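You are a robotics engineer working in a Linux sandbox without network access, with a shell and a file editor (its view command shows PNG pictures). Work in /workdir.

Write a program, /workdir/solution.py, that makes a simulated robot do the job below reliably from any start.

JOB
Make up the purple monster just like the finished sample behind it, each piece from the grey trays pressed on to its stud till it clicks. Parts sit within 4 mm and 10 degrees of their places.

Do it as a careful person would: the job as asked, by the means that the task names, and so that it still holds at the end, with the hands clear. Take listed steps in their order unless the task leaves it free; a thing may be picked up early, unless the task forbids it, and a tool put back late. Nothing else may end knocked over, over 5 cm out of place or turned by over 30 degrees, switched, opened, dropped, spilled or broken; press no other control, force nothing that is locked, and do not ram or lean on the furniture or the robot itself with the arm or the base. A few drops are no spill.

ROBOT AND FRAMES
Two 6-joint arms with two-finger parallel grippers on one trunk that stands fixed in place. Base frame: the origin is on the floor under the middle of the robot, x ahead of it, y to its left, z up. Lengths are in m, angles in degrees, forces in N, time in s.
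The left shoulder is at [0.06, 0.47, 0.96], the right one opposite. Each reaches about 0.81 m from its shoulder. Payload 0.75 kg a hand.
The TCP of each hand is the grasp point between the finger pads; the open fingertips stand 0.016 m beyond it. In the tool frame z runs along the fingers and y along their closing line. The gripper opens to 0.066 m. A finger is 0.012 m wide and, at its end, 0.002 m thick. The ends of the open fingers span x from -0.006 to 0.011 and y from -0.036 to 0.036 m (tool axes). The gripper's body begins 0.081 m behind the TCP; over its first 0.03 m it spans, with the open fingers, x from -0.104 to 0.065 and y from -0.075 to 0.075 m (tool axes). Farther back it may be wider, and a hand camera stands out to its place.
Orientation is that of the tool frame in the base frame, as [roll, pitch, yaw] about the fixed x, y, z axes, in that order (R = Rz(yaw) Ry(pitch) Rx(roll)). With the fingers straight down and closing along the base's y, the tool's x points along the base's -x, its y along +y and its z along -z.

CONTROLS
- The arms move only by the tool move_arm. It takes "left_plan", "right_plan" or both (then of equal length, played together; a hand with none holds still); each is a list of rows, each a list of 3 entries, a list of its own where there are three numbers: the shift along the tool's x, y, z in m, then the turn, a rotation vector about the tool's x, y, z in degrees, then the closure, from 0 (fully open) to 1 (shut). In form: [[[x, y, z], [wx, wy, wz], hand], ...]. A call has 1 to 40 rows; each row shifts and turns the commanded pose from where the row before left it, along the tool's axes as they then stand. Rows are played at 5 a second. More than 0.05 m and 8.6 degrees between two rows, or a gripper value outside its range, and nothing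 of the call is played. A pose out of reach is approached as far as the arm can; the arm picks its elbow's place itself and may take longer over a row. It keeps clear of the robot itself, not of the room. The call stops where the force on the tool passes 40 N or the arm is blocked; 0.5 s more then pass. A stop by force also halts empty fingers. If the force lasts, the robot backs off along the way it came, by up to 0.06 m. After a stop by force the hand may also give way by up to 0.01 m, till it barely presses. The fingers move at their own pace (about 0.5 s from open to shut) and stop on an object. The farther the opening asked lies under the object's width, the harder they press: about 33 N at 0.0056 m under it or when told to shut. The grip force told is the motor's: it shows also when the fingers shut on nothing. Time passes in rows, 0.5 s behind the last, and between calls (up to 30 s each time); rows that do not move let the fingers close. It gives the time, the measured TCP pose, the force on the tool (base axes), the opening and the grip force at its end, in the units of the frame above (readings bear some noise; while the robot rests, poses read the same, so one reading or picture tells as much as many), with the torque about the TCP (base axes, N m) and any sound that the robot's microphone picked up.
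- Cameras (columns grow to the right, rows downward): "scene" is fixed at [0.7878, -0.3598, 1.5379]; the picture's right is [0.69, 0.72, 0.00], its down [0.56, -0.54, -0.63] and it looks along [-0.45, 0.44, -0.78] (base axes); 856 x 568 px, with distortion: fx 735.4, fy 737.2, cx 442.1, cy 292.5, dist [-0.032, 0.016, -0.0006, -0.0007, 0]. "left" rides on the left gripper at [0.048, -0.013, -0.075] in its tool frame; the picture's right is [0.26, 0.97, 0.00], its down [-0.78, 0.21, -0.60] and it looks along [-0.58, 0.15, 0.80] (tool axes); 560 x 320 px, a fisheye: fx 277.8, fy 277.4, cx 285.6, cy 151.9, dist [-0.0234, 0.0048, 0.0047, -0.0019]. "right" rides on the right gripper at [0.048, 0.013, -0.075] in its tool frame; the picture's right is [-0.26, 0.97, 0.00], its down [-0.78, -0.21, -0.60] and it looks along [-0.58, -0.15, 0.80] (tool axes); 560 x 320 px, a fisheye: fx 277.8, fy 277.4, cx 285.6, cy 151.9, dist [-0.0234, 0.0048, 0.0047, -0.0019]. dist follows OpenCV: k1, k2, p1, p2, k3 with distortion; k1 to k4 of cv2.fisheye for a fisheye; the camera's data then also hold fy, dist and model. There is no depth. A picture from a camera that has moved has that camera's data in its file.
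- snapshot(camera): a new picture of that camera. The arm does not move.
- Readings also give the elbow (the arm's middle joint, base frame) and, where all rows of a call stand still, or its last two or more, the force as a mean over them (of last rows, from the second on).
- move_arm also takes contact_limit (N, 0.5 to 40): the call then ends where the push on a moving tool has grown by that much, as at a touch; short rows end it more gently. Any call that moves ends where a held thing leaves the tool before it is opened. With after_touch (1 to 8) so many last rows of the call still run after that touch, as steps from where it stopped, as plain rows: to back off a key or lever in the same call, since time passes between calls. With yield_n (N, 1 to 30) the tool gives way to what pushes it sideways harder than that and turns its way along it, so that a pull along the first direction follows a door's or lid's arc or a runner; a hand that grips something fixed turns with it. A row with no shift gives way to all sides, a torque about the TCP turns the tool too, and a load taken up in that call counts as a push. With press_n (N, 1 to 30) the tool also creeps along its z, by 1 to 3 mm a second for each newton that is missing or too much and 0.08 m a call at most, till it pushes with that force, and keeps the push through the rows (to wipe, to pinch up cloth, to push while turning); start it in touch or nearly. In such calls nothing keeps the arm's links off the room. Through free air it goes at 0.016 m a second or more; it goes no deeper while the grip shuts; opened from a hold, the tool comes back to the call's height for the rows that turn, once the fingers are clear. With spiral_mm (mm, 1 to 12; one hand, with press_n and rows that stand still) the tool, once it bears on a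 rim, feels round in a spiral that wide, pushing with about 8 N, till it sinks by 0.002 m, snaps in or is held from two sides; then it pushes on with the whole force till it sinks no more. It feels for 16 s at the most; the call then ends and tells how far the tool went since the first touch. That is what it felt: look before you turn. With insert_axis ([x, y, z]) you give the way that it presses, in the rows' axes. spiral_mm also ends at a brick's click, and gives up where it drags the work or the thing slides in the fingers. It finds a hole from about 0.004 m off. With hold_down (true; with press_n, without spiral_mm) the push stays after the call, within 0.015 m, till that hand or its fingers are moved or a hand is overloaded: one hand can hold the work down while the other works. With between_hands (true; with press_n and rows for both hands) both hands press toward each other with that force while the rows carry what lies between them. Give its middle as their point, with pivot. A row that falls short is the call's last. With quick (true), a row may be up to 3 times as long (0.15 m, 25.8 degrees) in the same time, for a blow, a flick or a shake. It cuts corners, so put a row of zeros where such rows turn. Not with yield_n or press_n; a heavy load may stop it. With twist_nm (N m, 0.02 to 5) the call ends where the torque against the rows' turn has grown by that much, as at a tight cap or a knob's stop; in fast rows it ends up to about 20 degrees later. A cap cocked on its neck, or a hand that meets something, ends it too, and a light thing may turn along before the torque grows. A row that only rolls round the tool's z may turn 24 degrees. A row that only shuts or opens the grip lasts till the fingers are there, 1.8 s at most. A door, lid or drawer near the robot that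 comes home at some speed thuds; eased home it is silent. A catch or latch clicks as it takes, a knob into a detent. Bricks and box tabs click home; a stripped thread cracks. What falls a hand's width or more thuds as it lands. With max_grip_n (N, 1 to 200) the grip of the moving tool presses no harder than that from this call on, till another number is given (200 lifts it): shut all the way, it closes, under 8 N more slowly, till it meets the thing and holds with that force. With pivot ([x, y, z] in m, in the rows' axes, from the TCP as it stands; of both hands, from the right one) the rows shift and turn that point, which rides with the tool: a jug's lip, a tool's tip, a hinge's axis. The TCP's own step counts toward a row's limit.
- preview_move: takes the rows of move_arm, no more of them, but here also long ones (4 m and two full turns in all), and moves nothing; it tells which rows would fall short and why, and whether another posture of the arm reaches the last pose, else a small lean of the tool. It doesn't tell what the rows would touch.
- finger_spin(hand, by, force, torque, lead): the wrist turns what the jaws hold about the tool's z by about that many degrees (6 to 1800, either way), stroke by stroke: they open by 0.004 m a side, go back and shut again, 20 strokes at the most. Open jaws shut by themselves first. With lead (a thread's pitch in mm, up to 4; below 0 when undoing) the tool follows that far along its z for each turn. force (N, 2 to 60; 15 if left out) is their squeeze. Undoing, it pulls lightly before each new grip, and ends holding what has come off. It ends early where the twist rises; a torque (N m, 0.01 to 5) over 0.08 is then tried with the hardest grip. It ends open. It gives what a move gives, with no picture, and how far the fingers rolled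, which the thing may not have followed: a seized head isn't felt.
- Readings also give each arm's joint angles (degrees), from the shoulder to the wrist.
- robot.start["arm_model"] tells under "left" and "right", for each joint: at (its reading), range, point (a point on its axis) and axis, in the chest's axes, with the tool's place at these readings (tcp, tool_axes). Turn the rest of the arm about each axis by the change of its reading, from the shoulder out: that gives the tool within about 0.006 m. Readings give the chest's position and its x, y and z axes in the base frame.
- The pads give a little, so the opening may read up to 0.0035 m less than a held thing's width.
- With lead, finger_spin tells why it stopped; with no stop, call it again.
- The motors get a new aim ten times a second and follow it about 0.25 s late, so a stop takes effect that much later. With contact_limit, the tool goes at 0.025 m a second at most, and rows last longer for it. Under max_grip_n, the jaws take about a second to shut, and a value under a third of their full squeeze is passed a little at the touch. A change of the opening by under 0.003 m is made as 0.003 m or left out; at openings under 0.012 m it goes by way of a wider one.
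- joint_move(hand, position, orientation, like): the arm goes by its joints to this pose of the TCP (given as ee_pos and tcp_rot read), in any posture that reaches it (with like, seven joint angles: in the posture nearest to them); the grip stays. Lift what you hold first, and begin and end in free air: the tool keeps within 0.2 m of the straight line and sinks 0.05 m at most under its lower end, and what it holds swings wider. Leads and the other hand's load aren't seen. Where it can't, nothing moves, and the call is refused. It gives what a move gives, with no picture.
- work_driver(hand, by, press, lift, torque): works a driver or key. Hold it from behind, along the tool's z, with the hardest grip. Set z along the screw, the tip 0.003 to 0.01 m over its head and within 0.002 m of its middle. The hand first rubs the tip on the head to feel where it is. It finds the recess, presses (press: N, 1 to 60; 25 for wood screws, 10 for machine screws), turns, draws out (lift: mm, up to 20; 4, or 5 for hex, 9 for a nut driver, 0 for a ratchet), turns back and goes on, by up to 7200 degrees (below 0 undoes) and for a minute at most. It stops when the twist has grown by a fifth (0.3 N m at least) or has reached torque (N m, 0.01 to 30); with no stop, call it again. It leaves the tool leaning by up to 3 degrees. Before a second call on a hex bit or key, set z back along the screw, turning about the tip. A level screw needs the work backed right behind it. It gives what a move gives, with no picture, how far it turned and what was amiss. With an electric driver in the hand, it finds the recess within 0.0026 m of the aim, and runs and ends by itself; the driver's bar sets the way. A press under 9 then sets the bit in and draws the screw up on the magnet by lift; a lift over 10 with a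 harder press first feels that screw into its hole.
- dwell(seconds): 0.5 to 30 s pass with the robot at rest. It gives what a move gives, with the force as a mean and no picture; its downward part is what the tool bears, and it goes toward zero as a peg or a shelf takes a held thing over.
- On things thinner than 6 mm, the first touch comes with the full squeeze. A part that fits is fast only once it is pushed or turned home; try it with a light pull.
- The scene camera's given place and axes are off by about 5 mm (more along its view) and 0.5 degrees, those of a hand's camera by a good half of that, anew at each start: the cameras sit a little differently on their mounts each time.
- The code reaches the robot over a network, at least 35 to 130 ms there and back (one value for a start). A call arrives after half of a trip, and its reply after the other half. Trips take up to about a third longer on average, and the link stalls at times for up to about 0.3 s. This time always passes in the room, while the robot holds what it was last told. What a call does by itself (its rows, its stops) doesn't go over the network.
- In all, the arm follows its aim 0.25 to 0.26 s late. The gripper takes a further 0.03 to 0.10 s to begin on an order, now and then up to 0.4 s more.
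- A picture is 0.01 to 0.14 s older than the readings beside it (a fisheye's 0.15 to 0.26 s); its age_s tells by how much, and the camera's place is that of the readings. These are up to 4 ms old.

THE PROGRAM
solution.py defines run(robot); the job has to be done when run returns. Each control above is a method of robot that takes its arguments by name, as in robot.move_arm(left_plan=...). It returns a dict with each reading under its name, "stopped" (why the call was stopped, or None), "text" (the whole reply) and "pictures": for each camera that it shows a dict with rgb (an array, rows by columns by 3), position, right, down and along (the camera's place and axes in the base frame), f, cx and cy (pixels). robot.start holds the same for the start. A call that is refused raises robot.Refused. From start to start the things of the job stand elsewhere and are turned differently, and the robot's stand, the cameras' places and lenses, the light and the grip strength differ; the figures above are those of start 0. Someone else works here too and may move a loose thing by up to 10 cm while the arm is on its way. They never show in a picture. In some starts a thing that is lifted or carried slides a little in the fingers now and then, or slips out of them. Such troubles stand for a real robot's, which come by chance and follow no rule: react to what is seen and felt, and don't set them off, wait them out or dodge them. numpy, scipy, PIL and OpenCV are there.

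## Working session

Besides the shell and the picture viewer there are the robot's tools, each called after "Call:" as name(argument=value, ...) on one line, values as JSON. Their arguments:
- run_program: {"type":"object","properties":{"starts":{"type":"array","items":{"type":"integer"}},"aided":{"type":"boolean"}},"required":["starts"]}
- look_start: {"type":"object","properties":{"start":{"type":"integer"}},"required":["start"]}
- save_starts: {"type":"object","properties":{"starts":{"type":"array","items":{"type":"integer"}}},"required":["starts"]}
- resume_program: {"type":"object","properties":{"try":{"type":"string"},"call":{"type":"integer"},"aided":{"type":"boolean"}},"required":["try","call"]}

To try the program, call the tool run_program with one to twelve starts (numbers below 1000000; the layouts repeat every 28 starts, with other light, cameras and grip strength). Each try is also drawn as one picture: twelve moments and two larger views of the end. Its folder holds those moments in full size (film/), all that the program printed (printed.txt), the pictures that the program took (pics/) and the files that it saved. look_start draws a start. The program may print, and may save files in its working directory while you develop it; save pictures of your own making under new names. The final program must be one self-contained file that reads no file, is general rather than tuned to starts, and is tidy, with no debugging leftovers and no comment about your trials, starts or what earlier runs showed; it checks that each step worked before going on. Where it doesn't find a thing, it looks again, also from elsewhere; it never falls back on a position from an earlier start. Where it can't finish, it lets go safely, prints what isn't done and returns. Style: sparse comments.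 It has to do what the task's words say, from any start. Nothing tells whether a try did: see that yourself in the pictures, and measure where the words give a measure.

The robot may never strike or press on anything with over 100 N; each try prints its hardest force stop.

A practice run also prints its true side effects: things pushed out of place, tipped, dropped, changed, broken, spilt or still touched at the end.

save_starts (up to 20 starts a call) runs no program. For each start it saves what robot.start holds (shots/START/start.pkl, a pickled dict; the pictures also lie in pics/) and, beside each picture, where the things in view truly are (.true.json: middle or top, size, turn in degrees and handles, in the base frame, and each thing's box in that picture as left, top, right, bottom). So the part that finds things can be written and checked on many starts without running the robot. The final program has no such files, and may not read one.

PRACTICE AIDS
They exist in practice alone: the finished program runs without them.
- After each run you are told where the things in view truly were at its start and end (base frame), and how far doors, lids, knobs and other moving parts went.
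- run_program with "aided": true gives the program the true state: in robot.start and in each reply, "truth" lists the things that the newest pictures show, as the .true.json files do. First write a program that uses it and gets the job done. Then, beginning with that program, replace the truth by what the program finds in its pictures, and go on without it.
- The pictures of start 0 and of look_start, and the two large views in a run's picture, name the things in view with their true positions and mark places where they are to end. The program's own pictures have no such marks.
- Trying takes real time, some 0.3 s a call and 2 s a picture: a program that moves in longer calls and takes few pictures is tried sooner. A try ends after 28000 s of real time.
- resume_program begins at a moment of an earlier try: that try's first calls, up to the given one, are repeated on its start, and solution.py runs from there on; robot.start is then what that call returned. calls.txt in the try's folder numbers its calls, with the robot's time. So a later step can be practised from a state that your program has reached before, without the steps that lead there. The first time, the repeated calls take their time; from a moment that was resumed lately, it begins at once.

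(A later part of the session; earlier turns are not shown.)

```bash
cd /workdir; cat src/g_world.py; cat src/h_plan.py
```

```text
# ---------------------------------------------------------------- world

BODY_TOP = 0.0428
# The front of the deck that the arms stand on, with room for a hand that is aimed deeper than it goes.
DECK = np.r_[spheres(corners([160], range(-640, 641, 20), (775, 805, 835)), 0.022),
             spheres(corners((100, 30), range(-640, 641, 40), [815]), 0.045)]


class World:
    """What the robot knows of the table, kept up to date by the hands' cameras."""

    def __init__(self, robot):
        self.belief = Belief()
        self.arms = self.left, self.right = [Arm(robot, self.belief, side) for side in ('left', 'right')]
        self.left.other, self.right.other = self.right, self.left
        self.body, self.sample = Body(self.belief), Sample(self.belief)
        self.trays = [Tray(self.belief), Tray(self.belief)]
        self.pieces = [Piece(self.belief, name) for name in DESIGN]
        self.things = [self.body, self.sample] + self.trays + self.pieces
        self.field, self.backdrop = None, np.zeros((0, 4))
        self.seen = set()

    def fence(self):
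        """The table is known to be there, and free of other things, between the trays and the body."""
        outline = np.concatenate([apply(thing.world, thing.solids[0].points) for thing in self.trays + [self.body]])
        ring = outline[ConvexHull(outline[:, :2]).vertices] * [1, 1, 0]
        self.field = Solid(np.r_[ring, ring + 2 * EZ])
        X = corners(range(0, 900, 3), range(-700, 900, 25), [1000 * TABLE_Z]).reshape(300, -1, 3)
        inside = self.field.outside(X) < 0
        far = np.where(inside, X[..., 0], 0).max(0)
        edge = np.c_[maximum_filter1d(far, 5), X[0, :, 1:]][far > 0]
        rows = (0.055, 0.025, 0.025), (0.11, 0.025, 0.045), (0.27, 0.1, 0.1)
        self.backdrop = np.concatenate([spheres(edge + [back, 0, up], radius) for back, up, radius in rows])

    def ground(self, X):
        on_tray = np.any([tray.beyond(X) < 0 for tray in self.trays if tray.known], 0)
        return np.where(on_tray, TRAY_Z, TABLE_Z)

    def obstacles(self, *without):
        """Spheres of all that stands on the table, but for these things and what they bear."""
        things = [t for t in self.things if t.known and t not in without and t.parent not in self.arms + list(without)]
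        return np.concatenate([DECK, self.backdrop] + [moved(thing.world, thing.balls) for thing in things])

    def sight(self, arm, view):
        parts = [(thing, solid, pose()) for thing in self.things if not thing.missing for solid in thing.solids]
        parts += [(hand, solid, pose(p=offset)) for hand in self.arms for solid, offset in hand_parts(hand.width)]
        return Sight(view, arm.camera, parts + [(arm.other, solid, pose()) for solid in HOUSING])

    def check_load(self, arm):
        piece = arm.load
        if isinstance(piece, Piece) and arm.width < piece.width - 6 * MM:
            piece.drop()
            arm.load = None
            raise Trouble(f'the {piece.name} slipped out')

    def look(self, arm, *needed):
        """Takes a picture and goes by it; the needed things have to be about where they were."""
        self.check_load(arm)
        view = arm.look()
        self.sight(arm, view).refine([arm])
        before = [thing.world for thing in needed]
        for thing in self.things:
            thing.doubt(0.15, 0.2)
        self.settle(arm, view, self.things)
        for thing in self.things:
            if thing.known and thing.lost:
                self.spot(arm, view, thing, thing.middle, 0.13)
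        for thing, T in zip(needed, before):
            if thing.missing or np.any(np.greater(apart(T, thing.world), (0.02, 25 * DEG))):
                raise Trouble(f'the {thing.name} is not where it was')
        return view

    def settle(self, arm, view, things):
        """Fits these things to a picture; loose ones that it does not show where they should be are lost."""
        sight, lens = self.sight(arm, view), arm.camera.world[:3, 3]
        things = [t for t in things if not t.missing and norm(t.middle - lens) < t.sight_range(lens)]
        saved = self.belief.save()
        scores = {thing: sight.capture(thing) for thing in things}
        sight.refine([arm] + [t for t in things if scores[t] is not None or t.parent or t is self.body])
        shares = {thing: sight.agreement(thing) for thing in things}
        self.seen = {thing for thing in things if shares[thing] and max(shares[thing]) > 0.4}
        wrong = [thing for thing in things if shares[thing] and thing.refuted_by(shares[thing])]
        if wrong:
            self.belief.restore(saved)
            for thing in wrong:
                thing.lost = not thing.parent
                thing.false_places.append(thing.middle)
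            self.settle(arm, view, [thing for thing in things if thing not in wrong])
        return scores, shares, sight

    def spot(self, arm, view, thing, centre, reach):
        """Searches a picture for a missing thing around a point; tells whether it was found."""
        def unlikely(X):
            cost = 0.5 * norm((X - centre)[..., :2]) * thing.known
            if isinstance(thing, Piece):
                cost += (self.ground(X) < TRAY_Z) * (0.05 if self.field else 9)
                cost += (self.field.outside(X) > 0.02) * (0.12 if thing.tumbled else 9) if self.field else 0
            return cost + sum(0.06 * (norm((X - p)[..., :2]) < 0.012) for p in thing.false_places[-4:])

        def off_body(X):
            return 9.0 * np.any(np.abs(apply(inverse(self.body.world), X)[..., :2]) > [0.055, 0.07], -1)

        sight, lens = self.sight(arm, view), arm.camera.world[:3, 3]
        if norm((centre - lens)[:2]) > thing.sight_range(lens) + reach - 0.1:
            return False
        levels = [(TRAY_Z if isinstance(thing, Piece) else TABLE_Z, unlikely)]
        if isinstance(thing, Piece) and thing.tumbled and not self.body.missing:
            levels.append((TABLE_Z + BODY_TOP, off_body))
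        best = thing.enough, None
        for floor, penalty in levels:
            point = sight.locate(thing, np.r_[centre[:2], floor + thing.height(thing.postures[0])], reach, penalty)[2]
            score, R, point = sight.locate(thing, point, 6 * thing.cell, penalty)
            if score > best[0]:
                height = (self.ground(point) if floor == TRAY_Z else floor) + thing.height(R)
                point = lens + (point - lens) * (height - lens[2]) / (point[2] - lens[2])
                best = score, pose(R, point - R @ thing.anchor)
        if best[1] is not None:
            saved = self.belief.save()
            thing.found_at(best[1])
            self.settle(arm, view, [thing])
            if thing not in self.seen:
                self.belief.restore(saved)
        return not thing.lost

    def check_posture(self, arm, view, piece):
        """Round pieces fit their outline whichever way they lie, so all postures are tried once more."""
        saved, axis = self.belief.save(), piece.world[:3, 2]
        piece.lost = True
        if self.spot(arm, view, piece, piece.middle, 0.008) and piece.world[:3, 2] @ axis < 0.7:
            raise Trouble(f'the {piece.name} lies otherwise than thought')
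        self.belief.restore(saved)

    def read_sample(self, arm, view):
        """Gives pieces that differ only in colour the places that they have on the sample."""
        def shows(place, piece):
            tip = apply(Sample.MONSTER @ stud_pose(place), 1.7 * piece.anchor)
            point = apply(inverse(arm.camera.world) @ self.sample.world, tip)
            return sample(view.mask(piece.colours[-1]), view.project(point) + NEARBY).mean()

        for a, b in combinations(self.pieces, 2):
            if a.kind == b.kind and a.colours != b.colours:
                if shows(a.place, b) + shows(b.place, a) > shows(a.place, a) + shows(b.place, b) + 0.4:
                    a.place, b.place = b.place, a.place

    def misfit(self, piece):
        """Where a piece's socket is in the frame of its stud."""
        return (inverse(self.body.world @ piece.stud) @ piece.world)[:3, 3]


# ---------------------------------------------------------------- planning

NO_WAY = np.inf, None
TILTS = np.array([0, 10, 20, -15, 30, 37, -30, 45, 52, -45]) * DEG
TIP_CORNER = FINGERTIP[1]
first_item = itemgetter(0)


def backed(T, distance):
    """The pose drawn back between straight up and along the fingers."""
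    return shifted(T, distance * unit(EZ - T[:3, 2]))


def before_stud(T, axis):
    return backed(shifted(T, 0.02 * axis), 0.05 - 0.025 * abs(axis[2]))


def over(value, limit, scale):
    return (max(value - limit, 0) / scale) ** 2


def strain(q):
    _, _, elbow, forearm, pitch, roll = np.degrees(q)
    return over(45, elbow, 18) + over(abs(forearm), 0, 90) + over(25, pitch, 15) + (roll / 170) ** 4


def slant(T):
    return over(np.arccos(np.clip(-T[2, 2], -1, 1)), 0, 25 * DEG) * (2 if T[2, 0] > 0 else 1)


def crowding(gap, wanted=8 * MM):
    return over(wanted, gap, 3 * MM) if gap > -2 * MM else np.inf


def cheapest(costs, points, count):
    """The indices of the cheapest points that do not lie close together."""
    costs, chosen = np.array(costs), []
    while len(chosen) < count and np.isfinite(costs).any():
        chosen.append(costs.argmin())
        costs[norm(points - points[chosen[-1]]) < 0.022] = np.inf
    return chosen


class Room:
    """What one arm has to keep clear of, with its fingers open so far and its load."""

    def __init__(self, arm, width, *balls, load=None):
        self.arm, self.balls, self.load = arm, np.concatenate(balls), load
        fingers = [(solid, offset, 0 if solid.colours else 4 * MM) for solid, offset in hand_parts(width)]
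        self.parts = fingers + [(solid, np.zeros(3), 5 * MM) for solid in HOUSING]

    def clearance(self, q):
        T, links = self.arm.posture(q)
        balls = moved(inverse(T), self.balls)
        gaps = [gap_between(links, self.balls[self.balls[:, 2] + self.balls[:, 3] > links[:, 2].min() - 0.09])]
        for solid, offset, margin in self.parts:
            gaps.append((solid.outside(balls[:, :3] - offset) - balls[:, 3]).min(initial=1.0) - margin)
            gaps.append(apply(T, solid.points + offset)[:, 2].min() - TABLE_Z + 6 * MM - 3 * margin)
        if self.load is not None:
            gaps.append(gap_between(self.load, balls))
        return min(gaps)

    def cost(self, poses, wanted=8 * MM):
        worst = 0
        for T in poses:
            q = self.arm.solve(T)
            if q is None:
                return np.inf
            worst = max(worst, strain(q) + crowding(self.clearance(q), wanted))
        return worst

    def choose(self, options, bound=np.inf, wanted=8 * MM, patience=999):
        """The cheapest of options (cost so far, poses that the hand passes, what to return)."""
        best = bound, None
        for k, (cost, poses, label) in enumerate(sorted(options, key=first_item)):
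            if cost + 0.03 >= best[0] or (k > patience and best[0] < 10):
                break
            cost += self.cost(poses, wanted)
            if cost < best[0]:
                best = cost, label
        return NO_WAY if best[1] is None else best


class Planner(World):
    """Chooses views, grasps, places and ways."""

    def way_to(self, arm, goal, width):
        """Readings along a free way to a pose."""
        load = moved(arm.load.T, arm.load.balls) if arm.load else None
        room = Room(arm, width, self.obstacles(), arm.other.balls(arm.other.q, arm.other.width), load=load)
        start, end = arm.world, arm.reach(goal)
        wanted = min(0.015, room.clearance(arm.q), room.clearance(end)) - 1 * MM
        best = min(wanted, 0) - 3 * MM, None
        for pull, height in product((0, 0.05, 0.12, 0.2), (0, 0.09, 0.13, 0.19, 0.28)):
            vias = [shifted(T, EZ * max(TABLE_Z + height - T[2, 3], 0) - pull * level(heading(T[:3, 3] - arm.shoulder)))
                    for T in (start, goal)]
            stops = [arm.q] + [arm.solve(T, 5 * DEG) for T in vias] + [end]
            if any(q is None for q in stops):
                continue
            path = []
            for a, b in zip(stops, stops[1:]):
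                count = int(np.max(np.abs(b - a) / DEG / [2.5, 3, 4, 6, 6, 7]) + 0.9)
                path += list(np.linspace(a, b, count + 1)[1:]) + [b]
            gap = 1.0
            for q in path:
                gap = min(gap, room.clearance(q))
                if gap <= best[0]:
                    break
            else:
                best = gap, path
            if best[0] >= wanted:
                break
        if best[1] is None:
            raise Trouble(f'no free way for the {arm.side} arm')
        return best[1]

    def viewpoint(self, arm, point, distance, askew):
        lens = arm.camera.T[:3, 3]
        line = unit(np.array([-0.25 if arm.load else -0.35, -6 * lens[1], 0.93]))
        options = []
        for tilt, spin in product(range(0, 61, 10), range(-90, 91, 15)):
            R = lean(heading(point - arm.shoulder) + spin * DEG, tilt * DEG)
            T = pose(R, point - R @ (lens + distance * line))
            options.append(((tilt / 30) ** 2 + ((spin - askew) / 25) ** 2, [T], T))
        return Room(arm, FULL_WIDTH, self.obstacles()).choose(options, wanted=0.025)[1]

    def grasps(self, arm, piece, T, *ignored):
        """For each way in which the piece at T can sit in the hand: cost, direction and tilt of the best grasp."""
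        room = Room(arm, piece.width + 12 * MM, self.obstacles(piece, *ignored))
        if abs(T[2, 2]) < 0.97:
            groups = heading(T[:3, 2]) + np.array([[0], [np.pi]])
        else:
            groups = [heading(T[:3, 3] - arm.shoulder) + wrap(np.arange(18) * 20 * DEG)]
        found = []
        for tilt, directions in product(TILTS, groups):
            poses = [piece.grasp(T, direction, tilt) for direction in directions]
            cost, direction = room.choose([(slant(G) + 0.1 * abs(d - directions[0]), (G, backed(G, 0.06)), d)
                                           for d, G in zip(directions, poses)])
            if direction is not None:
                found.append((cost, direction, tilt))
        return sorted(found)

    def placing(self, arm, piece, held, rest=None, bound=np.inf):
        """The best pose of the hand to bring a held piece on to its stud, or to rest at a pose."""
        if rest is None:
            target, balls = self.body.world @ piece.stud, [moved(self.body.world, self.body.core)]
            balls += [self.obstacles(self.body, piece)] + [moved(p.world, p.balls) for p in self.pieces if p.fixed]
            if not piece.on_top and (arm is self.right or held[0, 2] > 0):
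                return NO_WAY
        else:
            target, balls = rest, [self.obstacles(piece)]
        axis, options = target[:3, 2], []
        first = aligned(lean(heading(target[:3, 3] - arm.shoulder), 0), held[:3, 2], axis)
        if abs(axis[2]) < 0.9:
            first = turn(axis * swing(axis, first[:, 2], -EZ)) @ first
        for spin in wrap(np.arange(24) * 15 * DEG):
            R = turn(axis * spin) @ first
            T = pose(R, target[:3, 3] - R @ held[:3, 3])
            if R[2, 2] < -0.5 and abs(R[2, 1]) < 0.3:
                options.append((slant(T) + 0.1 * abs(spin), (T, before_stud(T, axis * (rest is None))), T))
        cost, T = Room(arm, piece.width + 8 * MM, *balls).choose(options, bound)
        if T is not None and rest is None and not piece.on_top and slant(T) > 0.1:
            cost += 2 * slant(T) + over(self.holding(piece, self.body.world, (T, before_stud(T, axis)))[0], 4, 2)
        return (cost, T) if cost < bound else NO_WAY

    def carry(self, arm, piece, T, grasps, rest=None, bound=np.inf):
        """The cheapest of these grasps for taking the piece from T to its stud, or to rest."""
        best = bound, None
        for cost, *grasp in grasps:
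            if cost < best[0]:
                cost += self.placing(arm, piece, inverse(piece.grasp(T, *grasp)) @ T, rest, best[0] - cost)[0]
                best = min(best, (cost, grasp), key=first_item)
        return NO_WAY if best[1] is None else best

    def free_spots(self, arm, piece):
        """A few free places for a piece that both this arm and the left one reach, with their costs."""
        X = corners(range(150, 700, 15), range(-450, 750, 15), [1000 * TRAY_Z])
        X = X[self.field.outside(X) < -0.03]
        X[:, 2] = self.ground(X)
        balls = self.obstacles(piece)
        gaps = (cdist(X + 0.01 * EZ, balls[:, :3]) - balls[:, 3]).min(1) - piece.anchor[2]
        costs = np.array([over(0.035, gap, 0.012) + 1.5 * (x[2] < TRAY_Z) + 2 * norm(x - piece.middle)
                          + sum(over(norm((x - a.shoulder)[:2]), 0.53, 0.06) for a in (arm, self.left))
                          for x, gap in zip(X, gaps)])
        return [(costs[k] / 3, X[k]) for k in cheapest(np.where(gaps > 0.012, costs, np.inf), X, 4)]

    def rests(self, arm, piece):
        """Poses to set a piece down in, with their costs: as it goes on, or else turned half way there."""
        lying = [(0 if not piece.on_top else 12, R) for R in piece.tilted(90, 8)]
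        postures = [(0, np.eye(3))] + lying if piece.on_top else lying
        return sorted(((cost + more, piece.resting(R, X)) for cost, X in self.free_spots(arm, piece)
                       for more, R in postures), key=first_item)

    def stopover(self, arm, piece, bring, bound=np.inf):
        """The best rest from which the left hand goes on; bring(rest, bound) gives a cost and a way to get there."""
        best = bound, None
        for cost, rest in self.rests(arm, piece):
            more, way = bring(rest, best[0] - cost)
            if way is not None:
                grasps = self.grasps(self.left, piece, rest)
                further = 15 * (1 + (arm is self.left)) + (grasps[0][0] if grasps else 60)
                cost += more + min(self.carry(self.left, piece, rest, grasps)[0], further)
                best = min(best, (cost, way), key=first_item)
        return NO_WAY if best[1] is None else best

    def route(self, piece):
        """Which hand takes the piece and how, and whether it can put it straight on."""
        T = piece.world
        grasps = {arm: self.grasps(arm, piece, T) for arm in self.arms}
        routes = [(*self.carry(arm, piece, T, grasps[arm]), arm, True) for arm in self.arms]
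        for arm in self.arms:
            bound = min(route[0] for route in routes) - 2.5
            if bound > 0 and grasps[arm]:
                cost, grasp = self.stopover(arm, piece, partial(self.carry, arm, piece, T, grasps[arm]), bound)
                routes.append((cost + 2.5, grasp, arm, False))
        _, grasp, arm, direct = min(routes, key=first_item)
        if grasp is None:
            raise Trouble(f'no hand can take the {piece.name}')
        return arm, grasp, direct

    def holding(self, piece, W, left_poses, bound=np.inf):
        """How the right hand best presses the body down at W while the left pushes a piece on: cost and pose."""
        arm, stud, options = self.right, piece.stud, []
        balls = [self.left.balls(q, piece.width + 8 * MM) for q in map(self.left.solve, left_poses) if q is not None]
        pins = np.array([spot.centre for spot in self.body.spots.values()])
        for point in corners(range(-36, 37, 12), range(-48, 49, 12), [1000 * BODY_TOP]):
            aside, _, along = apply(inverse(stud), point)[[1, 0, 2]]
            X = apply(W, point)
            overhang = over(self.field.outside(X), 0, 0.008)
            if norm(pins - point).min() > 0.015 and abs(aside) < 0.03 and along < -0.045 and overhang < 5:
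                for tilt, spin in product((30, 38, 45, 52, 58), (0, -20, 20)):
                    R = lean(heading(X - arm.shoulder) + spin * DEG, tilt * DEG)
                    T = pose(R, X - R @ TIP_CORNER)
                    cost = overhang + (aside / 0.02) ** 2 + over(tilt, 30, 20) + (spin / 50) ** 2
                    if norm(apply(T, -0.2 * EZ) - arm.shoulder) < 0.6:
                        options.append((cost, (T, backed(T, 0.04)), T))
        balls = np.concatenate(balls + [self.obstacles(self.body), self.outline(W, self.body.core)])
        balls = balls[(balls[:, :3] - W[:3, 3]) @ unit(W[:3, 3] - arm.shoulder) < 0.1]
        return Room(arm, 0, balls).choose(options, bound, patience=40)

    def outline(self, W, balls):
        """These spheres of the body and those of the pieces on it, were it to lie at W."""
        return moved(W, np.concatenate([balls] + [moved(p.stud, p.balls) for p in self.pieces if p.fixed]))

    def hindrance(self, piece):
        """A function that tells how much the body at a pose would be in the way of picking a piece up."""
        def cost(W):
            balls = self.outline(W, self.body.balls)
            return min([more + crowding(Room(arm, piece.width + 12 * MM, balls).clearance(q)) - least
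                        for more, arm, q in ways] + [20 if ways else 0])

        ways = [(more, arm, arm.solve(piece.grasp(piece.world, *grasp))) for arm in self.arms
                for more, *grasp in self.grasps(arm, piece, piece.world, self.body)[:4]] if piece.known else []
        least = min(map(first_item, ways), default=0)
        return cost

    def station_cost(self, pieces, hindrances, W, bound=np.inf):
        """How well two hands can fetch these pieces and put them on with the body at W."""
        room = Room(self.left, pieces[0].width + 8 * MM, self.obstacles(self.body), self.outline(W, self.body.core))
        worst, fetching = 0, max(hindrance(W) for hindrance in hindrances)
        bound -= fetching
        for piece in pieces:
            S = W @ piece.stud
            T = piece.grasp(S, heading(S[:3, 2]), 0)
            poses = T, before_stud(T, S[:3, 2])
            cost = room.cost(poses)
            worst = max(worst, cost + (self.holding(piece, W, poses, bound - cost)[0] if max(cost, worst) < bound else 0))
        return worst + fetching

    def station(self, pieces):
        """Where the body should lie for these pieces of one side; None if it lies well enough."""
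        def rough_cost(W):
            side = abs(wrap(heading(W[:3, :3] @ axis) - 90 * DEG))
            stretch = norm((apply(W, holds) - self.right.shoulder)[:, :2]).max()
            return (crowding(gap_between(moved(W, balls), standing), 0.01) + over(side, 15 * DEG, 30 * DEG)
                    + over(self.field.outside(W[:3, 3]), -0.055, 0.01)
                    + over(stretch, 0.65, 0.06) + over(stretch, 0.745, 0.01))

        now, axis, standing = self.body.world, pieces[0].stud[:3, 2], self.obstacles(self.body)
        holds = [apply(piece.stud, -0.1 * EZ) for piece in pieces]
        coming = [moved(p.stud @ pose(p=gap * EZ), p.balls) for p in pieces for gap in (0, 0.012)]
        balls = self.outline(pose(), np.concatenate([self.body.balls] + coming))
        places = corners(range(200, 650, 10), range(-200, 600, 10), [1000 * TABLE_Z])
        places = places[(self.field.outside(places) < -0.03) & np.all([t.beyond(places) > 0.06 for t in self.trays], 0)]
        options = []
        for facing in range(30, 151, 15):
            poses = [pose(turn(EZ * (facing * DEG - heading(axis))), X) for X in places]
            costs = [rough_cost(W) + 3 * norm(W[:3, 3] - now[:3, 3]) for W in poses]
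            options += [(costs[k], poses[k]) for k in cheapest(costs, places, 5)]
        work = partial(self.station_cost, pieces, [self.hindrance(piece) for piece in pieces])
        best = rough_cost(now) - 2.5 + (work(now) if rough_cost(now) < 32 else np.inf), None
        for cost, W in sorted(options, key=first_item):
            if cost + 1 < best[0] and np.any(np.greater(apart(W, now), (8 * MM, 6 * DEG))):
                farther = shifted(W, 5 * MM * level(heading(W[:3, 3] - self.right.shoulder)))
                best = min(best, (cost + work(farther, best[0] - cost), W), key=first_item)
        if best[0] < np.inf:
            return best[1]
        if len(pieces) == 1:
            raise Trouble('there is no room to work on the body')
        return self.station(pieces[:1])

    def track(self, goal):
        """Poses of the body along the freest way to a goal: it slides to a place, turns there and slides on."""
        def line(a, b):
            return list(np.linspace(a, b, int(np.max(np.abs(b - a) / [0.01, 0.01, 5 * DEG])) + 2)[1:])

        def cost(path):
            gaps = [gap_between(moved(W, balls), standing) for W in path]
            return sum(0.03 + 0.1 * over(6 * MM, gap, 2.5 * MM) + over(-2 * MM, gap, 1 * MM) for gap in gaps)

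        now, standing, balls = self.body.world, self.obstacles(self.body), self.outline(pose(), self.body.balls)
        first = heading(now[:3, 0])
        spin = wrap(heading(goal[:3, 0]) - first)
        X = goal[:3, 3] + corners(range(-60, 61, 10), range(-100, 101, 10), [20])
        X = X[self.field.outside(X) < -0.035]
        roomy = X[np.argsort(norm(X - goal[:3, 3]) / 8 - (cdist(X, standing[:, :3]) - standing[:, 3]).min(1))[:3]]
        paths = []
        for last in (first + spin, first + spin - np.sign(spin) * 2 * np.pi):
            a, b = np.r_[now[:2, 3], first], np.r_[goal[:2, 3], last]
            for via in [now[:2, 3], goal[:2, 3], *roomy[:, :2]]:
                c, d = np.r_[via, first], np.r_[via, last]
                paths += [line(a, c) + line(c, d) + line(d, b), line(a, c) + line(c, b)]
        return min(([pose(turn(EZ * yaw), [x, y, TABLE_Z]) for x, y, yaw in path] for path in paths), key=cost)

    def handle(self, path):
        """How the left hand best takes the body by a pin of its face, in the body's frame, and how far it gets."""
        arm, now = self.left, self.body.world
        room, best = Room(arm, 0.02, self.obstacles(self.body)), (np.inf, None, 0)
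        free = [p.stud[:3, 3] for p in self.pieces if p.on_top and not p.fixed]
        if not free:
            raise Trouble('the body has no pin left to move it by')
        pin = min(free, key=norm)
        on_body = Room(arm, 0.02, self.obstacles(self.body), self.outline(now, np.zeros((0, 4))))
        for tilt, direction in product((0, 12, 24), np.arange(18) * 20):
            held = pinch(pin + EZ * 5 * MM, pin[2] + 1.5 * MM, direction * DEG, tilt * DEG)
            cost, done = on_body.cost([now @ held, backed(now @ held, 0.035)]), 0
            q = arm.solve(now @ held)
            for k in [*range(0, len(path) - 1, 3), len(path) - 1] if cost + tilt / 12 < best[0] else []:
                more, before, q = room.cost([path[k] @ held]), q, arm.solve(path[k] @ held)
                if more > 12 or np.abs(q - before).max() > 1:
                    break
                cost, done = max(cost, more), k + 1
            cost += tilt / 12 + (8 + 20 * (1 - done / len(path))) * (done < len(path))
            if done and cost < best[0]:
                best = cost, held, done
        if best[1] is None:
            raise Trouble('the body cannot be taken hold of')
        return best[1:]
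```

```bash
cd /workdir; cat src/i_job.py; cat dev/log.py dev/drop.py dev/dbg.py
```

```text
# ---------------------------------------------------------------- the job

# Each push aims the socket this far from home (mm) and leans on it with this force (N).
PUSHES = (3, 0), (1, 3), (0, 6), (0, 9), (0, 12), (0, 15), (0, 18), (0, 22), (0, 26), (0, 30), (0, 35)
# Where the socket is aimed in turn, along the line of sight and across it (mm).
AIMS = (0, 0), (0, 0), (1.8, 0), (-1.8, 0), (0, 1.8), (0, -1.8)
HOLD_FORCE, FIRM_HOLD = 22, 31


class Job(Planner):
    def __init__(self, robot):
        super().__init__(robot)
        self.held_down = None

    def travel(self, arm, goal, opening=None):
        if not arm.in_step:
            arm.jump(arm.q)
        opening = None if arm.load else opening
        path = self.way_to(arm, goal, max(arm.width, opening or 0))
        arm.follow(path, opening)
        if np.abs(arm.q - path[-1]).max() > 2.5 * DEG:
            arm.jump(path[-1])

    def park(self, arm):
        if not arm.parked:
            x = self.field.centre[0] - 0.07 if self.field else 0.26
            self.travel(arm, pose(DOWN, [x, 0.58 if arm is self.left else -0.45, 0.94 if self.field else 1.02]))
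            arm.parked = True

    def view(self, point, distance, askew=None, arms=None):
        """Looks at a point from a distance, with the handiest camera; gives the arm and its picture, if any."""
        for arm in arms or sorted(self.arms, key=lambda arm: (bool(arm.load), norm(point - arm.shoulder))):
            ahead = -np.degrees(heading(point - arm.shoulder))
            T = self.viewpoint(arm, point, distance, ahead if askew is None else askew)
            if T is not None:
                self.park(arm.other)
                self.travel(arm, T, FULL_WIDTH)
                return arm, self.look(arm)
        return None, None

    def scan(self, things, centre, reach, distance, offsets):
        """Looks around a point till these things are found, or the views are used up."""
        for offset in offsets:
            if any(thing.lost for thing in things):
                point = np.r_[centre[:2] + offset, TABLE_Z + 0.01]
                arm, view = self.view(point, distance)
                for thing in things:
                    if view and thing.lost:
                        self.spot(arm, view, thing, point, reach)

    def survey(self):
        """Finds the body, the sample and the trays, and learns how the arms and their cameras truly stand."""
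        left, body = self.left, self.body
        self.park(self.right)
        for x, y in product((0.28, 0.2), (0.22, 0.1, 0.34, -0.02, 0.46)):
            T = pose(DOWN, [x, y, 1.1])
            if (body.lost or self.sample.lost) and left.solve(T) is not None:
                self.travel(left, T, FULL_WIDTH)
                view = self.look(left)
                if not body.lost or self.spot(left, view, body, np.array([x + 0.17, y, TABLE_Z]), 0.3):
                    if self.sample.lost and self.spot(left, view, self.sample, body.middle + 0.16 * EX, 0.17):
                        self.read_sample(left, view)
        if body.lost or self.sample.lost:
            raise Trouble('the body or the sample was not found')
        views = {left: ((0.28, -45), (0.22, 0), (0.28, 45)), self.right: ((0.3, 0), (0.21, 15))}
        loose = sorted(self.pieces, key=lambda piece: piece.kind == 'big eye')
        for arm, tray, side in zip(self.arms, self.trays, (1, -1)):
            for distance, askew in views[arm]:
                self.view(body.middle, distance, askew, [arm])
            for offset in (0.32, 0.22, 0.42, 0.52):
                if tray.lost:
                    self.scan([tray], body.middle + [-0.04, side * offset, 0], 0.2, 0.42, [(0, 0)])
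            if tray.lost:
                raise Trouble('a tray was not found')
            self.scan(loose, tray.middle, 0.15, 0.34, [(0, 0)])
        for tray in self.trays[::-1]:
            self.scan(loose, tray.middle, 0.17, 0.3, [(0, 0.06), (0, -0.06)])
        self.fence()

    def find(self, thing):
        """Looks for a missing thing where it last was, then around there, then all over the table."""
        around = [(0, 0)] + [0.11 * level(a)[:2] for a in np.arange(6) * 60 * DEG]
        distance = 0.24 if isinstance(thing, Piece) else 0.36
        if thing.known:
            self.scan([thing], thing.middle, 0.15, distance, around)
        everywhere = [(x, y) for x in (0, 0.13, -0.08) for y in np.arange(-0.48, 0.5, 0.16)]
        self.scan([thing], self.field.centre, 0.17, distance + 0.06, everywhere)
        if thing.lost and isinstance(thing, Piece) and not thing.tumbled:
            thing.tumble()
            self.find(thing)
        if thing.lost:
            raise Trouble(f'the {thing.name} was not found')

    def take_hold(self, arm, thing, grasp, opening, widths):
        """Comes down on a thing, looking as it goes, and shuts the fingers; grasp() gives the hand's pose."""
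        self.park(arm.other)
        self.travel(arm, backed(grasp(), 0.055 if isinstance(thing, Piece) else 0.035), opening)
        view = self.look(arm, thing)
        if isinstance(thing, Piece):
            self.check_posture(arm, view, thing)
        arm.move(backed(grasp(), 0.022))
        self.look(arm, thing)
        G = grasp()
        arm.move(backed(G, 0.006), step=0.01)
        if arm.arrive(G, G[:3, 3] - backed(G, 1)[:3, 3], tolerance=1.2 * MM, tries=3) < 4 * MM:
            arm.play([], 0, still=3)
            if widths[0] < arm.width < widths[1]:
                thing.hang_on(arm)
                arm.load, arm.clicked, thing.false_places = thing, False, []
                return
            arm.play([], opening, still=3)
        thing.doubt(10, 5)
        raise Trouble(f'the fingers missed the {thing.name}')

    def let_go(self, arm):
        """Eases off, opens a little and draws back."""
        thing = arm.load
        arm.play([arm.q + arm.lead(arm.q, 0)], still=1)
        thing.hang_on(None)
        arm.load = None
        if thing is self.body:
            W = thing.world
            thing.put(pose(turn(EZ * heading(W[:3, 0])), [*W[:2, 3], TABLE_Z]), spread(6 * EZ, 3 * (EX + EY)))
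        elif arm.clicked:
            self.body.take_on(thing)
        else:
            thing.loosen(spread(2, 1))
        arm.play([], arm.width + 10 * MM, still=3)
        arm.wobble.loosen(spread(0.3, 0.7))
        arm.move(backed(arm.world, 0.045), step=0.012)

    def pick(self, arm, piece, grasp):
        widths = piece.width - 4.5 * MM, piece.width + 1.5 * MM
        self.take_hold(arm, piece, lambda: piece.grasp(piece.world, *grasp), piece.width + 13 * MM, widths)
        piece.loosen(spread(np.array([3, 1, 3]), np.array([0.4, 2, 0.4])))
        piece.tie(np.array([np.zeros(3), 2 * piece.anchor]), [EY, EY], 0, 0.15 * MM, arm)
        arm.move(backed(arm.world, 0.04), step=0.012)
        self.look(arm)

    def set_down(self, arm, piece):
        T = self.stopover(arm, piece, partial(self.placing, arm, piece, piece.T))[1]
        if T is None:
            raise Trouble(f'there is no place for the {piece.name}')
        rest = T @ piece.T
        self.park(arm.other)
        self.travel(arm, backed(T, 0.035))
        self.look(arm)
        R = aligned(T[:3, :3], piece.T[:3, 2], rest[:3, 2])
        T = pose(R, rest[:3, 3] - R @ piece.T[:3, 3])
        arm.move(shifted(T, 0.006 * EZ), step=0.01)
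        arm.arrive(shifted(T, -1 * MM * EZ), -EZ, tolerance=3 * MM, tries=2)
        self.let_go(arm)
        self.look(arm)

    def present(self, piece):
        """Slides and turns the body, by a pin of its face, till the piece's side lies handy."""
        side = [p for p in self.pieces if p is not piece and not p.fixed and p.stud[:3, 2] @ piece.stud[:3, 2] > 0.9]
        for _ in range(5):
            goal = self.station([piece] + side)
            if goal is None:
                return
            path = self.track(goal)
            held, count = self.handle(path)
            self.take_hold(self.left, self.body, lambda: self.body.world @ held, 0.02, (3 * MM, 8 * MM))
            held = inverse(self.body.T)
            self.left.move(*[shifted(W @ held, 1 * MM * EZ) for W in path[:count]], step=0.015)
            self.let_go(self.left)
            self.look(self.left)
            if self.body.lost:
                self.find(self.body)
        raise Trouble('the body does not come to lie right')

    def hold_down(self, piece, left_poses):
        """Presses the body on the table with the right hand's shut fingertips."""
        arm, body = self.right, self.body
        T = self.holding(piece, body.world, left_poses)[1]
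        if T is None:
            raise Trouble('the right hand cannot hold the body')
        held = inverse(body.world) @ T
        self.travel(arm, backed(T, 0.04), 0.016)
        self.look(arm, body)
        arm.move(shifted(body.world @ held, 0.012 * EZ), step=0.01, opening=0)
        arm.arrive(shifted(body.world @ held, 0.004 * EZ), -EZ, TIP_CORNER, tolerance=1.5 * MM, tries=2)
        self.held_down = arm.aim
        touch, give = arm.aim + arm.rates(arm.q, -EZ) * 0.005, arm.give(-EZ, TIP_CORNER)
        arm.creep([touch + give * force for force in np.linspace(0, HOLD_FORCE, 9)])
        body.doubt(1, 1)
        if apply(arm.world, TIP_CORNER)[2] < TABLE_Z + BODY_TOP - 0.015:
            raise Trouble('the right hand missed the body')

    def release(self):
        arm, aim, self.held_down = self.right, self.held_down, None
        if aim is not None:
            arm.play(np.linspace(arm.aim, aim, 5)[1:], still=1)
            arm.move(backed(arm.world, 0.04))
            self.body.doubt(1, 1)

    def push(self, arm, piece):
        """Pushes harder step by step; tells whether the piece clicked home."""
        axis = (self.body.world @ piece.stud)[:3, 2]
        start, away = arm.aim, self.misfit(piece)[2]
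        rate, give = arm.rates(arm.q, -axis), arm.give(-axis, piece.T[:3, 3])
        for gap, force in PUSHES:
            if self.held_down is not None and force >= 22 and self.right.force < FIRM_HOLD - 3:
                self.right.creep([self.right.aim + self.right.give(-EZ, TIP_CORNER) * (FIRM_HOLD - self.right.force)])
            aim = start + rate * (away - gap * MM) + give * force
            arm.creep([(arm.aim + aim) / 2, aim])
            self.check_load(arm)
            if arm.clicked:
                return True
            left = self.misfit(piece)[2]
            if (force >= 6 and left > 5.2 * MM) or left < -6 * MM or arm.force > 30:
                break
        arm.creep(np.linspace(arm.aim, start - rate * 4 * MM, 5)[1:])
        return arm.clicked

    def press_on(self, arm, piece):
        def goal(gap, aim=(0, 0)):
            S = body.world @ piece.stud
            R = aligned(body.world[:3, :3] @ hand, piece.T[:3, 2], S[:3, 2])
            across = unit(np.cross(S[:3, 2], S[:3, 3] - arm.camera.world[:3, 3]))
            offset = (aim[0] * np.cross(across, S[:3, 2]) + aim[1] * across) * MM + gap * S[:3, 2]
            return pose(R, S[:3, 3] + offset - R @ piece.T[:3, 3])

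        body = self.body
        T = self.placing(arm, piece, piece.T)[1]
        if T is None:
            raise Trouble(f'the {piece.name} sits badly in the hand')
        hand, axis = body.world[:3, :3].T @ T[:3, :3], (body.world @ piece.stud)[:3, 2]
        self.travel(arm, before_stud(T, axis))
        self.look(arm, body)
        if not piece.on_top:
            self.hold_down(piece, (goal(0), arm.world))
        arm.move(shifted(goal(0.014), 0.004 * EZ), step=0.012)
        for aim in AIMS:
            self.look(arm, body)
            for _ in range(3):
                arm.arrive(goal(0.009, aim), -axis, piece.T[:3, 3])
                self.look(arm, body)
                off = apply(arm.world, piece.T[:3, 3]) - apply(goal(0.009, aim), piece.T[:3, 3])
                if norm(np.cross(off, axis)) < 0.9 * MM:
                    break
            clicked = self.push(arm, piece)
            body.doubt(1.5, 1.5)
            if clicked:
                return self.confirm(arm, piece)
            piece.doubt(2, 1)
        raise Trouble(f'the {piece.name} does not go on')

    def confirm(self, arm, piece):
        self.let_go(arm)
        self.release()
        self.look(arm)

    def recover(self):
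        """Brings both hands into free air, whatever they were doing."""
        for arm in self.arms:
            with suppress(Trouble):
                arm.play([], still=2)
                self.check_load(arm)
            with suppress(Trouble):
                if arm.load is self.body or (arm.load and arm.clicked):
                    self.let_go(arm)
                elif arm.load and not self.body.missing and norm(self.misfit(arm.load)) < 0.012:
                    arm.move(shifted(arm.world, 0.012 * (self.body.world @ arm.load.stud)[:3, 2]), step=0.004)
        with suppress(Trouble):
            self.release()
        for arm in self.arms:
            with suppress(Trouble):
                if arm.world[2, 3] < TABLE_Z + 0.09:
                    arm.move(backed(arm.world, 0.04), step=0.012)

    def get_ready(self):
        """Finds the big things that have been moved and empties the hands."""
        for thing in [self.body] + self.trays:
            if thing.lost:
                self.find(thing)
        for arm in self.arms:
            if arm.load:
                self.set_down(arm, arm.load)

    def advance(self, piece, look_again):
        """Takes a piece one stage on: on to its stud, or to where the other hand can reach it."""
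        self.get_ready()
        if look_again and not piece.lost:
            self.view(piece.middle, 0.2)
        if piece.lost:
            self.find(piece)
        if not piece.on_top:
            self.present(piece)
        arm, grasp, direct = self.route(piece)
        self.pick(arm, piece, grasp)
        if direct:
            self.press_on(arm, piece)
        else:
            self.set_down(arm, piece)

    def attempt(self, step, *arguments):
        """Runs a step and tells whether it went through; after trouble both hands are in free air."""
        try:
            step(*arguments)
        except Exception as trouble:
            print(f'Trouble: {trouble}.')
            self.recover()
            return False
        return True

    def inspect(self):
        """Looks the monster over; a piece that shows to be off its stud has to be found and put on again."""
        unseen = [piece for piece in self.pieces if piece.fixed]
        for piece in unseen:
            piece.false_places = []
        for k, askew in enumerate((0, 50, -50, 0, 30, -30)):
            self.get_ready()
            if unseen:
                self.view(unseen[k % len(unseen)].middle if k else self.body.middle, 0.17 if k else 0.2, askew)
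                unseen = [piece for piece in unseen if piece not in self.seen]
        for piece in unseen:
            if len(piece.false_places) > 1:
                piece.drop()

    def sides(self):
        """One arm's side, the horns, the other side and the legs, so that the body turns one way."""
        def rank(piece):
            x, y, _ = piece.stud[:3, 2].round()
            return {(first, 0): 0, (0, 1): 1, (-first, 0): 2, (0, -1): 3}[x, y], piece.kind == 'ear'

        first = 1 if self.body.world[1, 0] > 0 else -1
        return sorted((piece for piece in self.pieces if not piece.on_top), key=rank)

    def put_on(self, pieces):
        for _ in range(3):
            for piece in pieces:
                troubles = 0
                for _ in range(8):
                    if not piece.fixed and troubles < 4 and not self.attempt(self.advance, piece, troubles > 0):
                        troubles += 1
            if self.attempt(self.inspect) and all(piece.fixed for piece in pieces):
                return

    def work(self):
        if any(self.attempt(self.survey) for _ in range(3)):
            self.put_on(self.sides())
            self.put_on([piece for piece in self.pieces if piece.on_top])

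    def finish(self):
        """Puts down whatever is still held and takes both hands away."""
        self.recover()
        for arm in self.arms:
            for _ in range(2):
                if arm.load:
                    self.attempt(self.set_down, arm, arm.load)
            any(self.attempt(self.park, arm) for _ in range(2))


def run(robot):
    job = Job(robot)
    try:
        job.work()
    finally:
        job.finish()
    left_over = [piece.name for piece in job.pieces if not piece.fixed]
    print('Not done: ' + ', '.join(left_over) if left_over else 'All pieces are on.')
cv2.setNumThreads(1)
class Dev: n = 0; calls = 0; depth = 0; f = None; job = None; truth = {}; t0 = time.time(); draw = True; last = None
def log(*a):
    if Dev.f is None: Dev.f = open('log.txt', 'w')
    print('%4d' % Dev.calls, ' ' * Dev.depth + ' '.join(str(x) for x in a), file=Dev.f, flush=True)
def show(x):
    if isinstance(x, Thing): return x.name
    if isinstance(x, Arm): return x.side
    if isinstance(x, np.ndarray) and x.shape == (4, 4):
        return '<%.0f %.0f %.0f h%.0f t%.0f>' % (*(x[:3, 3] / MM), heading(-x[:3, 0] if x[2, 2] < 0 else x[:3, 0]) / DEG, np.degrees(np.arccos(min(1, abs(x[2, 2])))))
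    if isinstance(x, (list, tuple)): return '[' + ' '.join(show(y) for y in x[:4]) + ']'
    if isinstance(x, (float, np.floating)): return '%.3g' % x
    if isinstance(x, np.ndarray): return np.array2string(x, precision=3)
    return '' if callable(x) or isinstance(x, View) else str(x)
def trace(cls, name, after=None):
    f = getattr(cls, name)
    def g(self, *a, **k):
        log(name, *[show(x) for x in a]); Dev.depth += 1; t = time.process_time()
        try:
            r = f(self, *a, **k)
            if r is not None and not isinstance(r, View): log('->', show(r), '%.1fs' % (time.process_time() - t))
            if after: after(self, *a)
            return r
        except Trouble as e:
            if not getattr(e, 'told', 0): log('TROUBLE', e); e.told = 1
            raise
        except Exception as e:
            if not getattr(e, 'told', 0): log('Traceback', traceback.format_exc()); e.told = 1
            raise
        finally: Dev.depth -= 1
    setattr(cls, name, g)
def inhand(j, arm, piece, *a): log('in hand', piece.T[:3, 3] / MM, piece.T[:3, 2], 'w', arm.width)
for n in 'survey find take_hold set_down present hold_down press_on push confirm recover advance route station handle inspect study'.split():
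    if hasattr(Job, n): trace(Job, n)
trace(Job, 'pick', inhand)
_settle = World.settle
def settle(self, arm, view, things):
    r = _settle(self, arm, view, things); Dev.last = r[2]; sc, sh, _ = r
    weak = ['%s %s %s' % (t.name, '-' if sc[t] is None else '%.2f' % sc[t], np.array(sh[t])) for t in sc if (sh[t] and min(sh[t]) < .5) or len(things) == 1]
    if weak: log('  weak:' if len(things) > 1 else '  found:', '; '.join(weak))
    lost = [t.name for t in sc if t.lost]
    if lost: log('  LOST', lost)
    return r
World.settle = settle
_locate = Sight.locate
def locate(self, thing, centre, reach, penalty):
    r = _locate(self, thing, centre, reach, penalty)
    if reach < .04 and r[0] > .35: log('  locate', thing.name, '%.2f' % r[0], r[2] / MM, r[1][:, 2])
    return r
Sight.locate = locate
_look = World.look
def look(self, arm, *needed):
    T0, b0, t = arm.world, self.body.world, time.process_time(); p = arm.load if isinstance(arm.load, Piece) else None; h0 = p.T if p else None; Dev.n += 1; n = Dev.n; Dev.last = None
    try: return _look(self, arm, *needed)
    finally:
        d, e = inverse(T0) @ arm.world, inverse(b0) @ self.body.world
        txt = ' held %s %.1f misfit %s' % ((p.T - h0)[:3, 3] / MM, apart(p.T, h0)[1] / DEG, self.misfit(p) / MM) if p and p.parent is arm else ''
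        log('look %d %s %s tool %.1f %.1f body %.1f %.1f%s %.1fs' % (n, arm.side, show(arm.world), norm(d[:3, 3]) / MM, norm(turn_of(d)) / DEG, norm(e[:2, 3]) / MM, turn_of(e)[2] / DEG, txt, time.process_time() - t))
        if Dev.last and Dev.draw: draw(Dev.last, 'v%03d.jpg' % n)
World.look = look
_arrive = Arm.arrive
def arrive(self, T, direction, point=np.zeros(3), **k):
    c = Dev.calls; r = _arrive(self, T, direction, point, **k); log('arrive', (apply(self.world, point) - apply(T, point)) / MM, Dev.calls - c); return r
Arm.arrive = arrive
_creep = Arm.creep
def creep(self, aims):
    _creep(self, aims)
    if sys._getframe(1).f_code.co_name == 'push': log('pushed', Dev.job.misfit(self.load) / MM, 'F', np.array(self.reply[self.side + '_contact_force']), self.width, self.reply.get('heard', ''))
    if sys._getframe(1).f_code.co_name == 'hold_down': log('held', (apply(self.world, TIP_CORNER)[2] - TABLE_Z - BODY_TOP) / MM, 'F', np.array(self.reply[self.side + '_contact_force']))
Arm.creep = creep
class Spy:
    def __init__(s, robot):
        s.robot, s.start, s.Refused = robot, robot.start, robot.Refused; s.f = open('replies.pkl', 'wb'); pickle.dump(robot.start, s.f)
    def __getattr__(s, name):
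        def call(**k):
            r = getattr(s.robot, name)(**k); Dev.calls += 1; keep = dict(r)
            keep['pictures'] = {c: {a: b for a, b in p.items() if a != 'rgb'} for c, p in r.get('pictures', {}).items()}
            pickle.dump((name, k, keep), s.f); s.f.flush()
            if name == 'joint_move': log('JUMP', k['hand'])
            if r.get('heard') and r['heard'] != 'snap': log('HEARD', r['heard'])
            if r.get('stopped'): log('STOPPED', r['stopped'])
            if name == 'snapshot' and k['camera'] == 'scene': Dev.scene = r
            return r
        return call
_init = Job.__init__
def init(self, robot): _init(self, robot); Dev.job = self
Job.__init__ = init
class Keep(pickle.Pickler):
    def persistent_id(s, o):
        if isinstance(o, Spy): return 'ROBOT'
        return s.names.get(id(o))
class Fetch(pickle.Unpickler):
    def persistent_load(s, n): return s.robot if n == 'ROBOT' else globals()[n]
def keep(job):
    if not isinstance(job.left.robot, Spy): return
    with open('state%04d.pkl' % Dev.calls, 'wb') as f:
        p = Keep(f); p.names = {id(v): k for k, v in globals().items() if isinstance(v, (type, Solid)) and getattr(v, '__module__', '') == Job.__module__}; p.dump((job, Dev.n))
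def fetch(path, robot):
    u = Fetch(open(path, 'rb')); u.robot = robot; Dev.job, Dev.n = u.load(); Dev.calls = int(path[-8:-4]); return Dev.job
_advance = Job.advance
def advance(self, *a): keep(self); return _advance(self, *a)
Job.advance = advance
import builtins
def print(*a, **k):
    if 'file' in k or not str(a[0]).startswith('Trouble'): builtins.print(*a, **k)
_run = run
def run(robot):
    try:
        spy = Spy(robot)
        if robot.start['time_s'] > 1:
            job = fetch(open('/workdir/tmp/resume.txt').read().strip(), spy)
            Job.__new__, Job.__init__, Job.survey = staticmethod(lambda c, *a: job), (lambda s, r: None), (lambda s: None)
        _run(spy)
    except Exception: log(traceback.format_exc()); raise
    finally: log('END real %.0f cpu %.0f' % (time.time() - Dev.t0, time.process_time()))


# drops every piece once on its way, to try the recovery
Dev.dropped = set()
_travel = Job.travel
def truth_of(job, piece, tag):
    r = job.left.robot.snapshot(camera='scene')
    key = piece.name if piece.kind in CUFFS else 'belly button' if piece.kind == 'button' else 'monster ' + piece.kind
    for t in r.get('truth', []):
        if key in t['name'] and t['centre'][2] < .83: log(tag, t['name'], t['centre'], t['yaw'], t['tilt'])
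def travel(self, arm, goal, opening=None):
    piece = arm.load
    if isinstance(piece, Piece) and piece.name not in Dev.dropped and arm.in_step:
        Dev.dropped.add(piece.name)
        path = self.way_to(arm, goal, arm.width)
        arm.follow(path[:max(2, int(len(path) * (.15, .4, .7, 1)[len(Dev.dropped) % 4]))])
        log('DROP', piece.name, show(arm.world))
        arm.play([], arm.width + .008, still=4); arm.play([], 0, still=4)
        truth_of(self, piece, 'FELL')
        raise Trouble('the held thing left the tool')
    return _travel(self, arm, goal, opening)
Job.travel = travel
_pick = Job.pick
def pick(self, arm, piece, grasp):
    if piece.tumbled: log('BELIEF', piece.name, piece.middle / MM, piece.world[:3, 2])
    return _pick(self, arm, piece, grasp)
Job.pick = pick


# ---- development helpers
import pickle, time, sys, os, traceback
np.set_printoptions(precision=2, suppress=True, linewidth=200)
def draw(sight, name=None, scale=1.5):
    v = sight.view
    im = cv2.resize((v.rgb[:, :, ::-1] * 255).astype(np.uint8), None, fx=scale, fy=scale)
    sight.places()
    pt = lambda u: tuple(((u + .5) * scale - .5).round().astype(int).tolist())
    for k, (f, s, _) in enumerate(sight.parts):
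        if s.colours:
            for u in sight.in_sight(k)[1]: cv2.circle(im, pt(u), 0, (0, 0, 255), -1)
    for f in getattr(sight, 'found', []):
        for u in f[3]: cv2.circle(im, pt(u), 0, (0, 255, 0), -1)
    im = im[::-1, ::-1].copy() if v.fisheye else im
    if name: cv2.imwrite(name, im, [cv2.IMWRITE_JPEG_QUALITY, 88])
    return im
```

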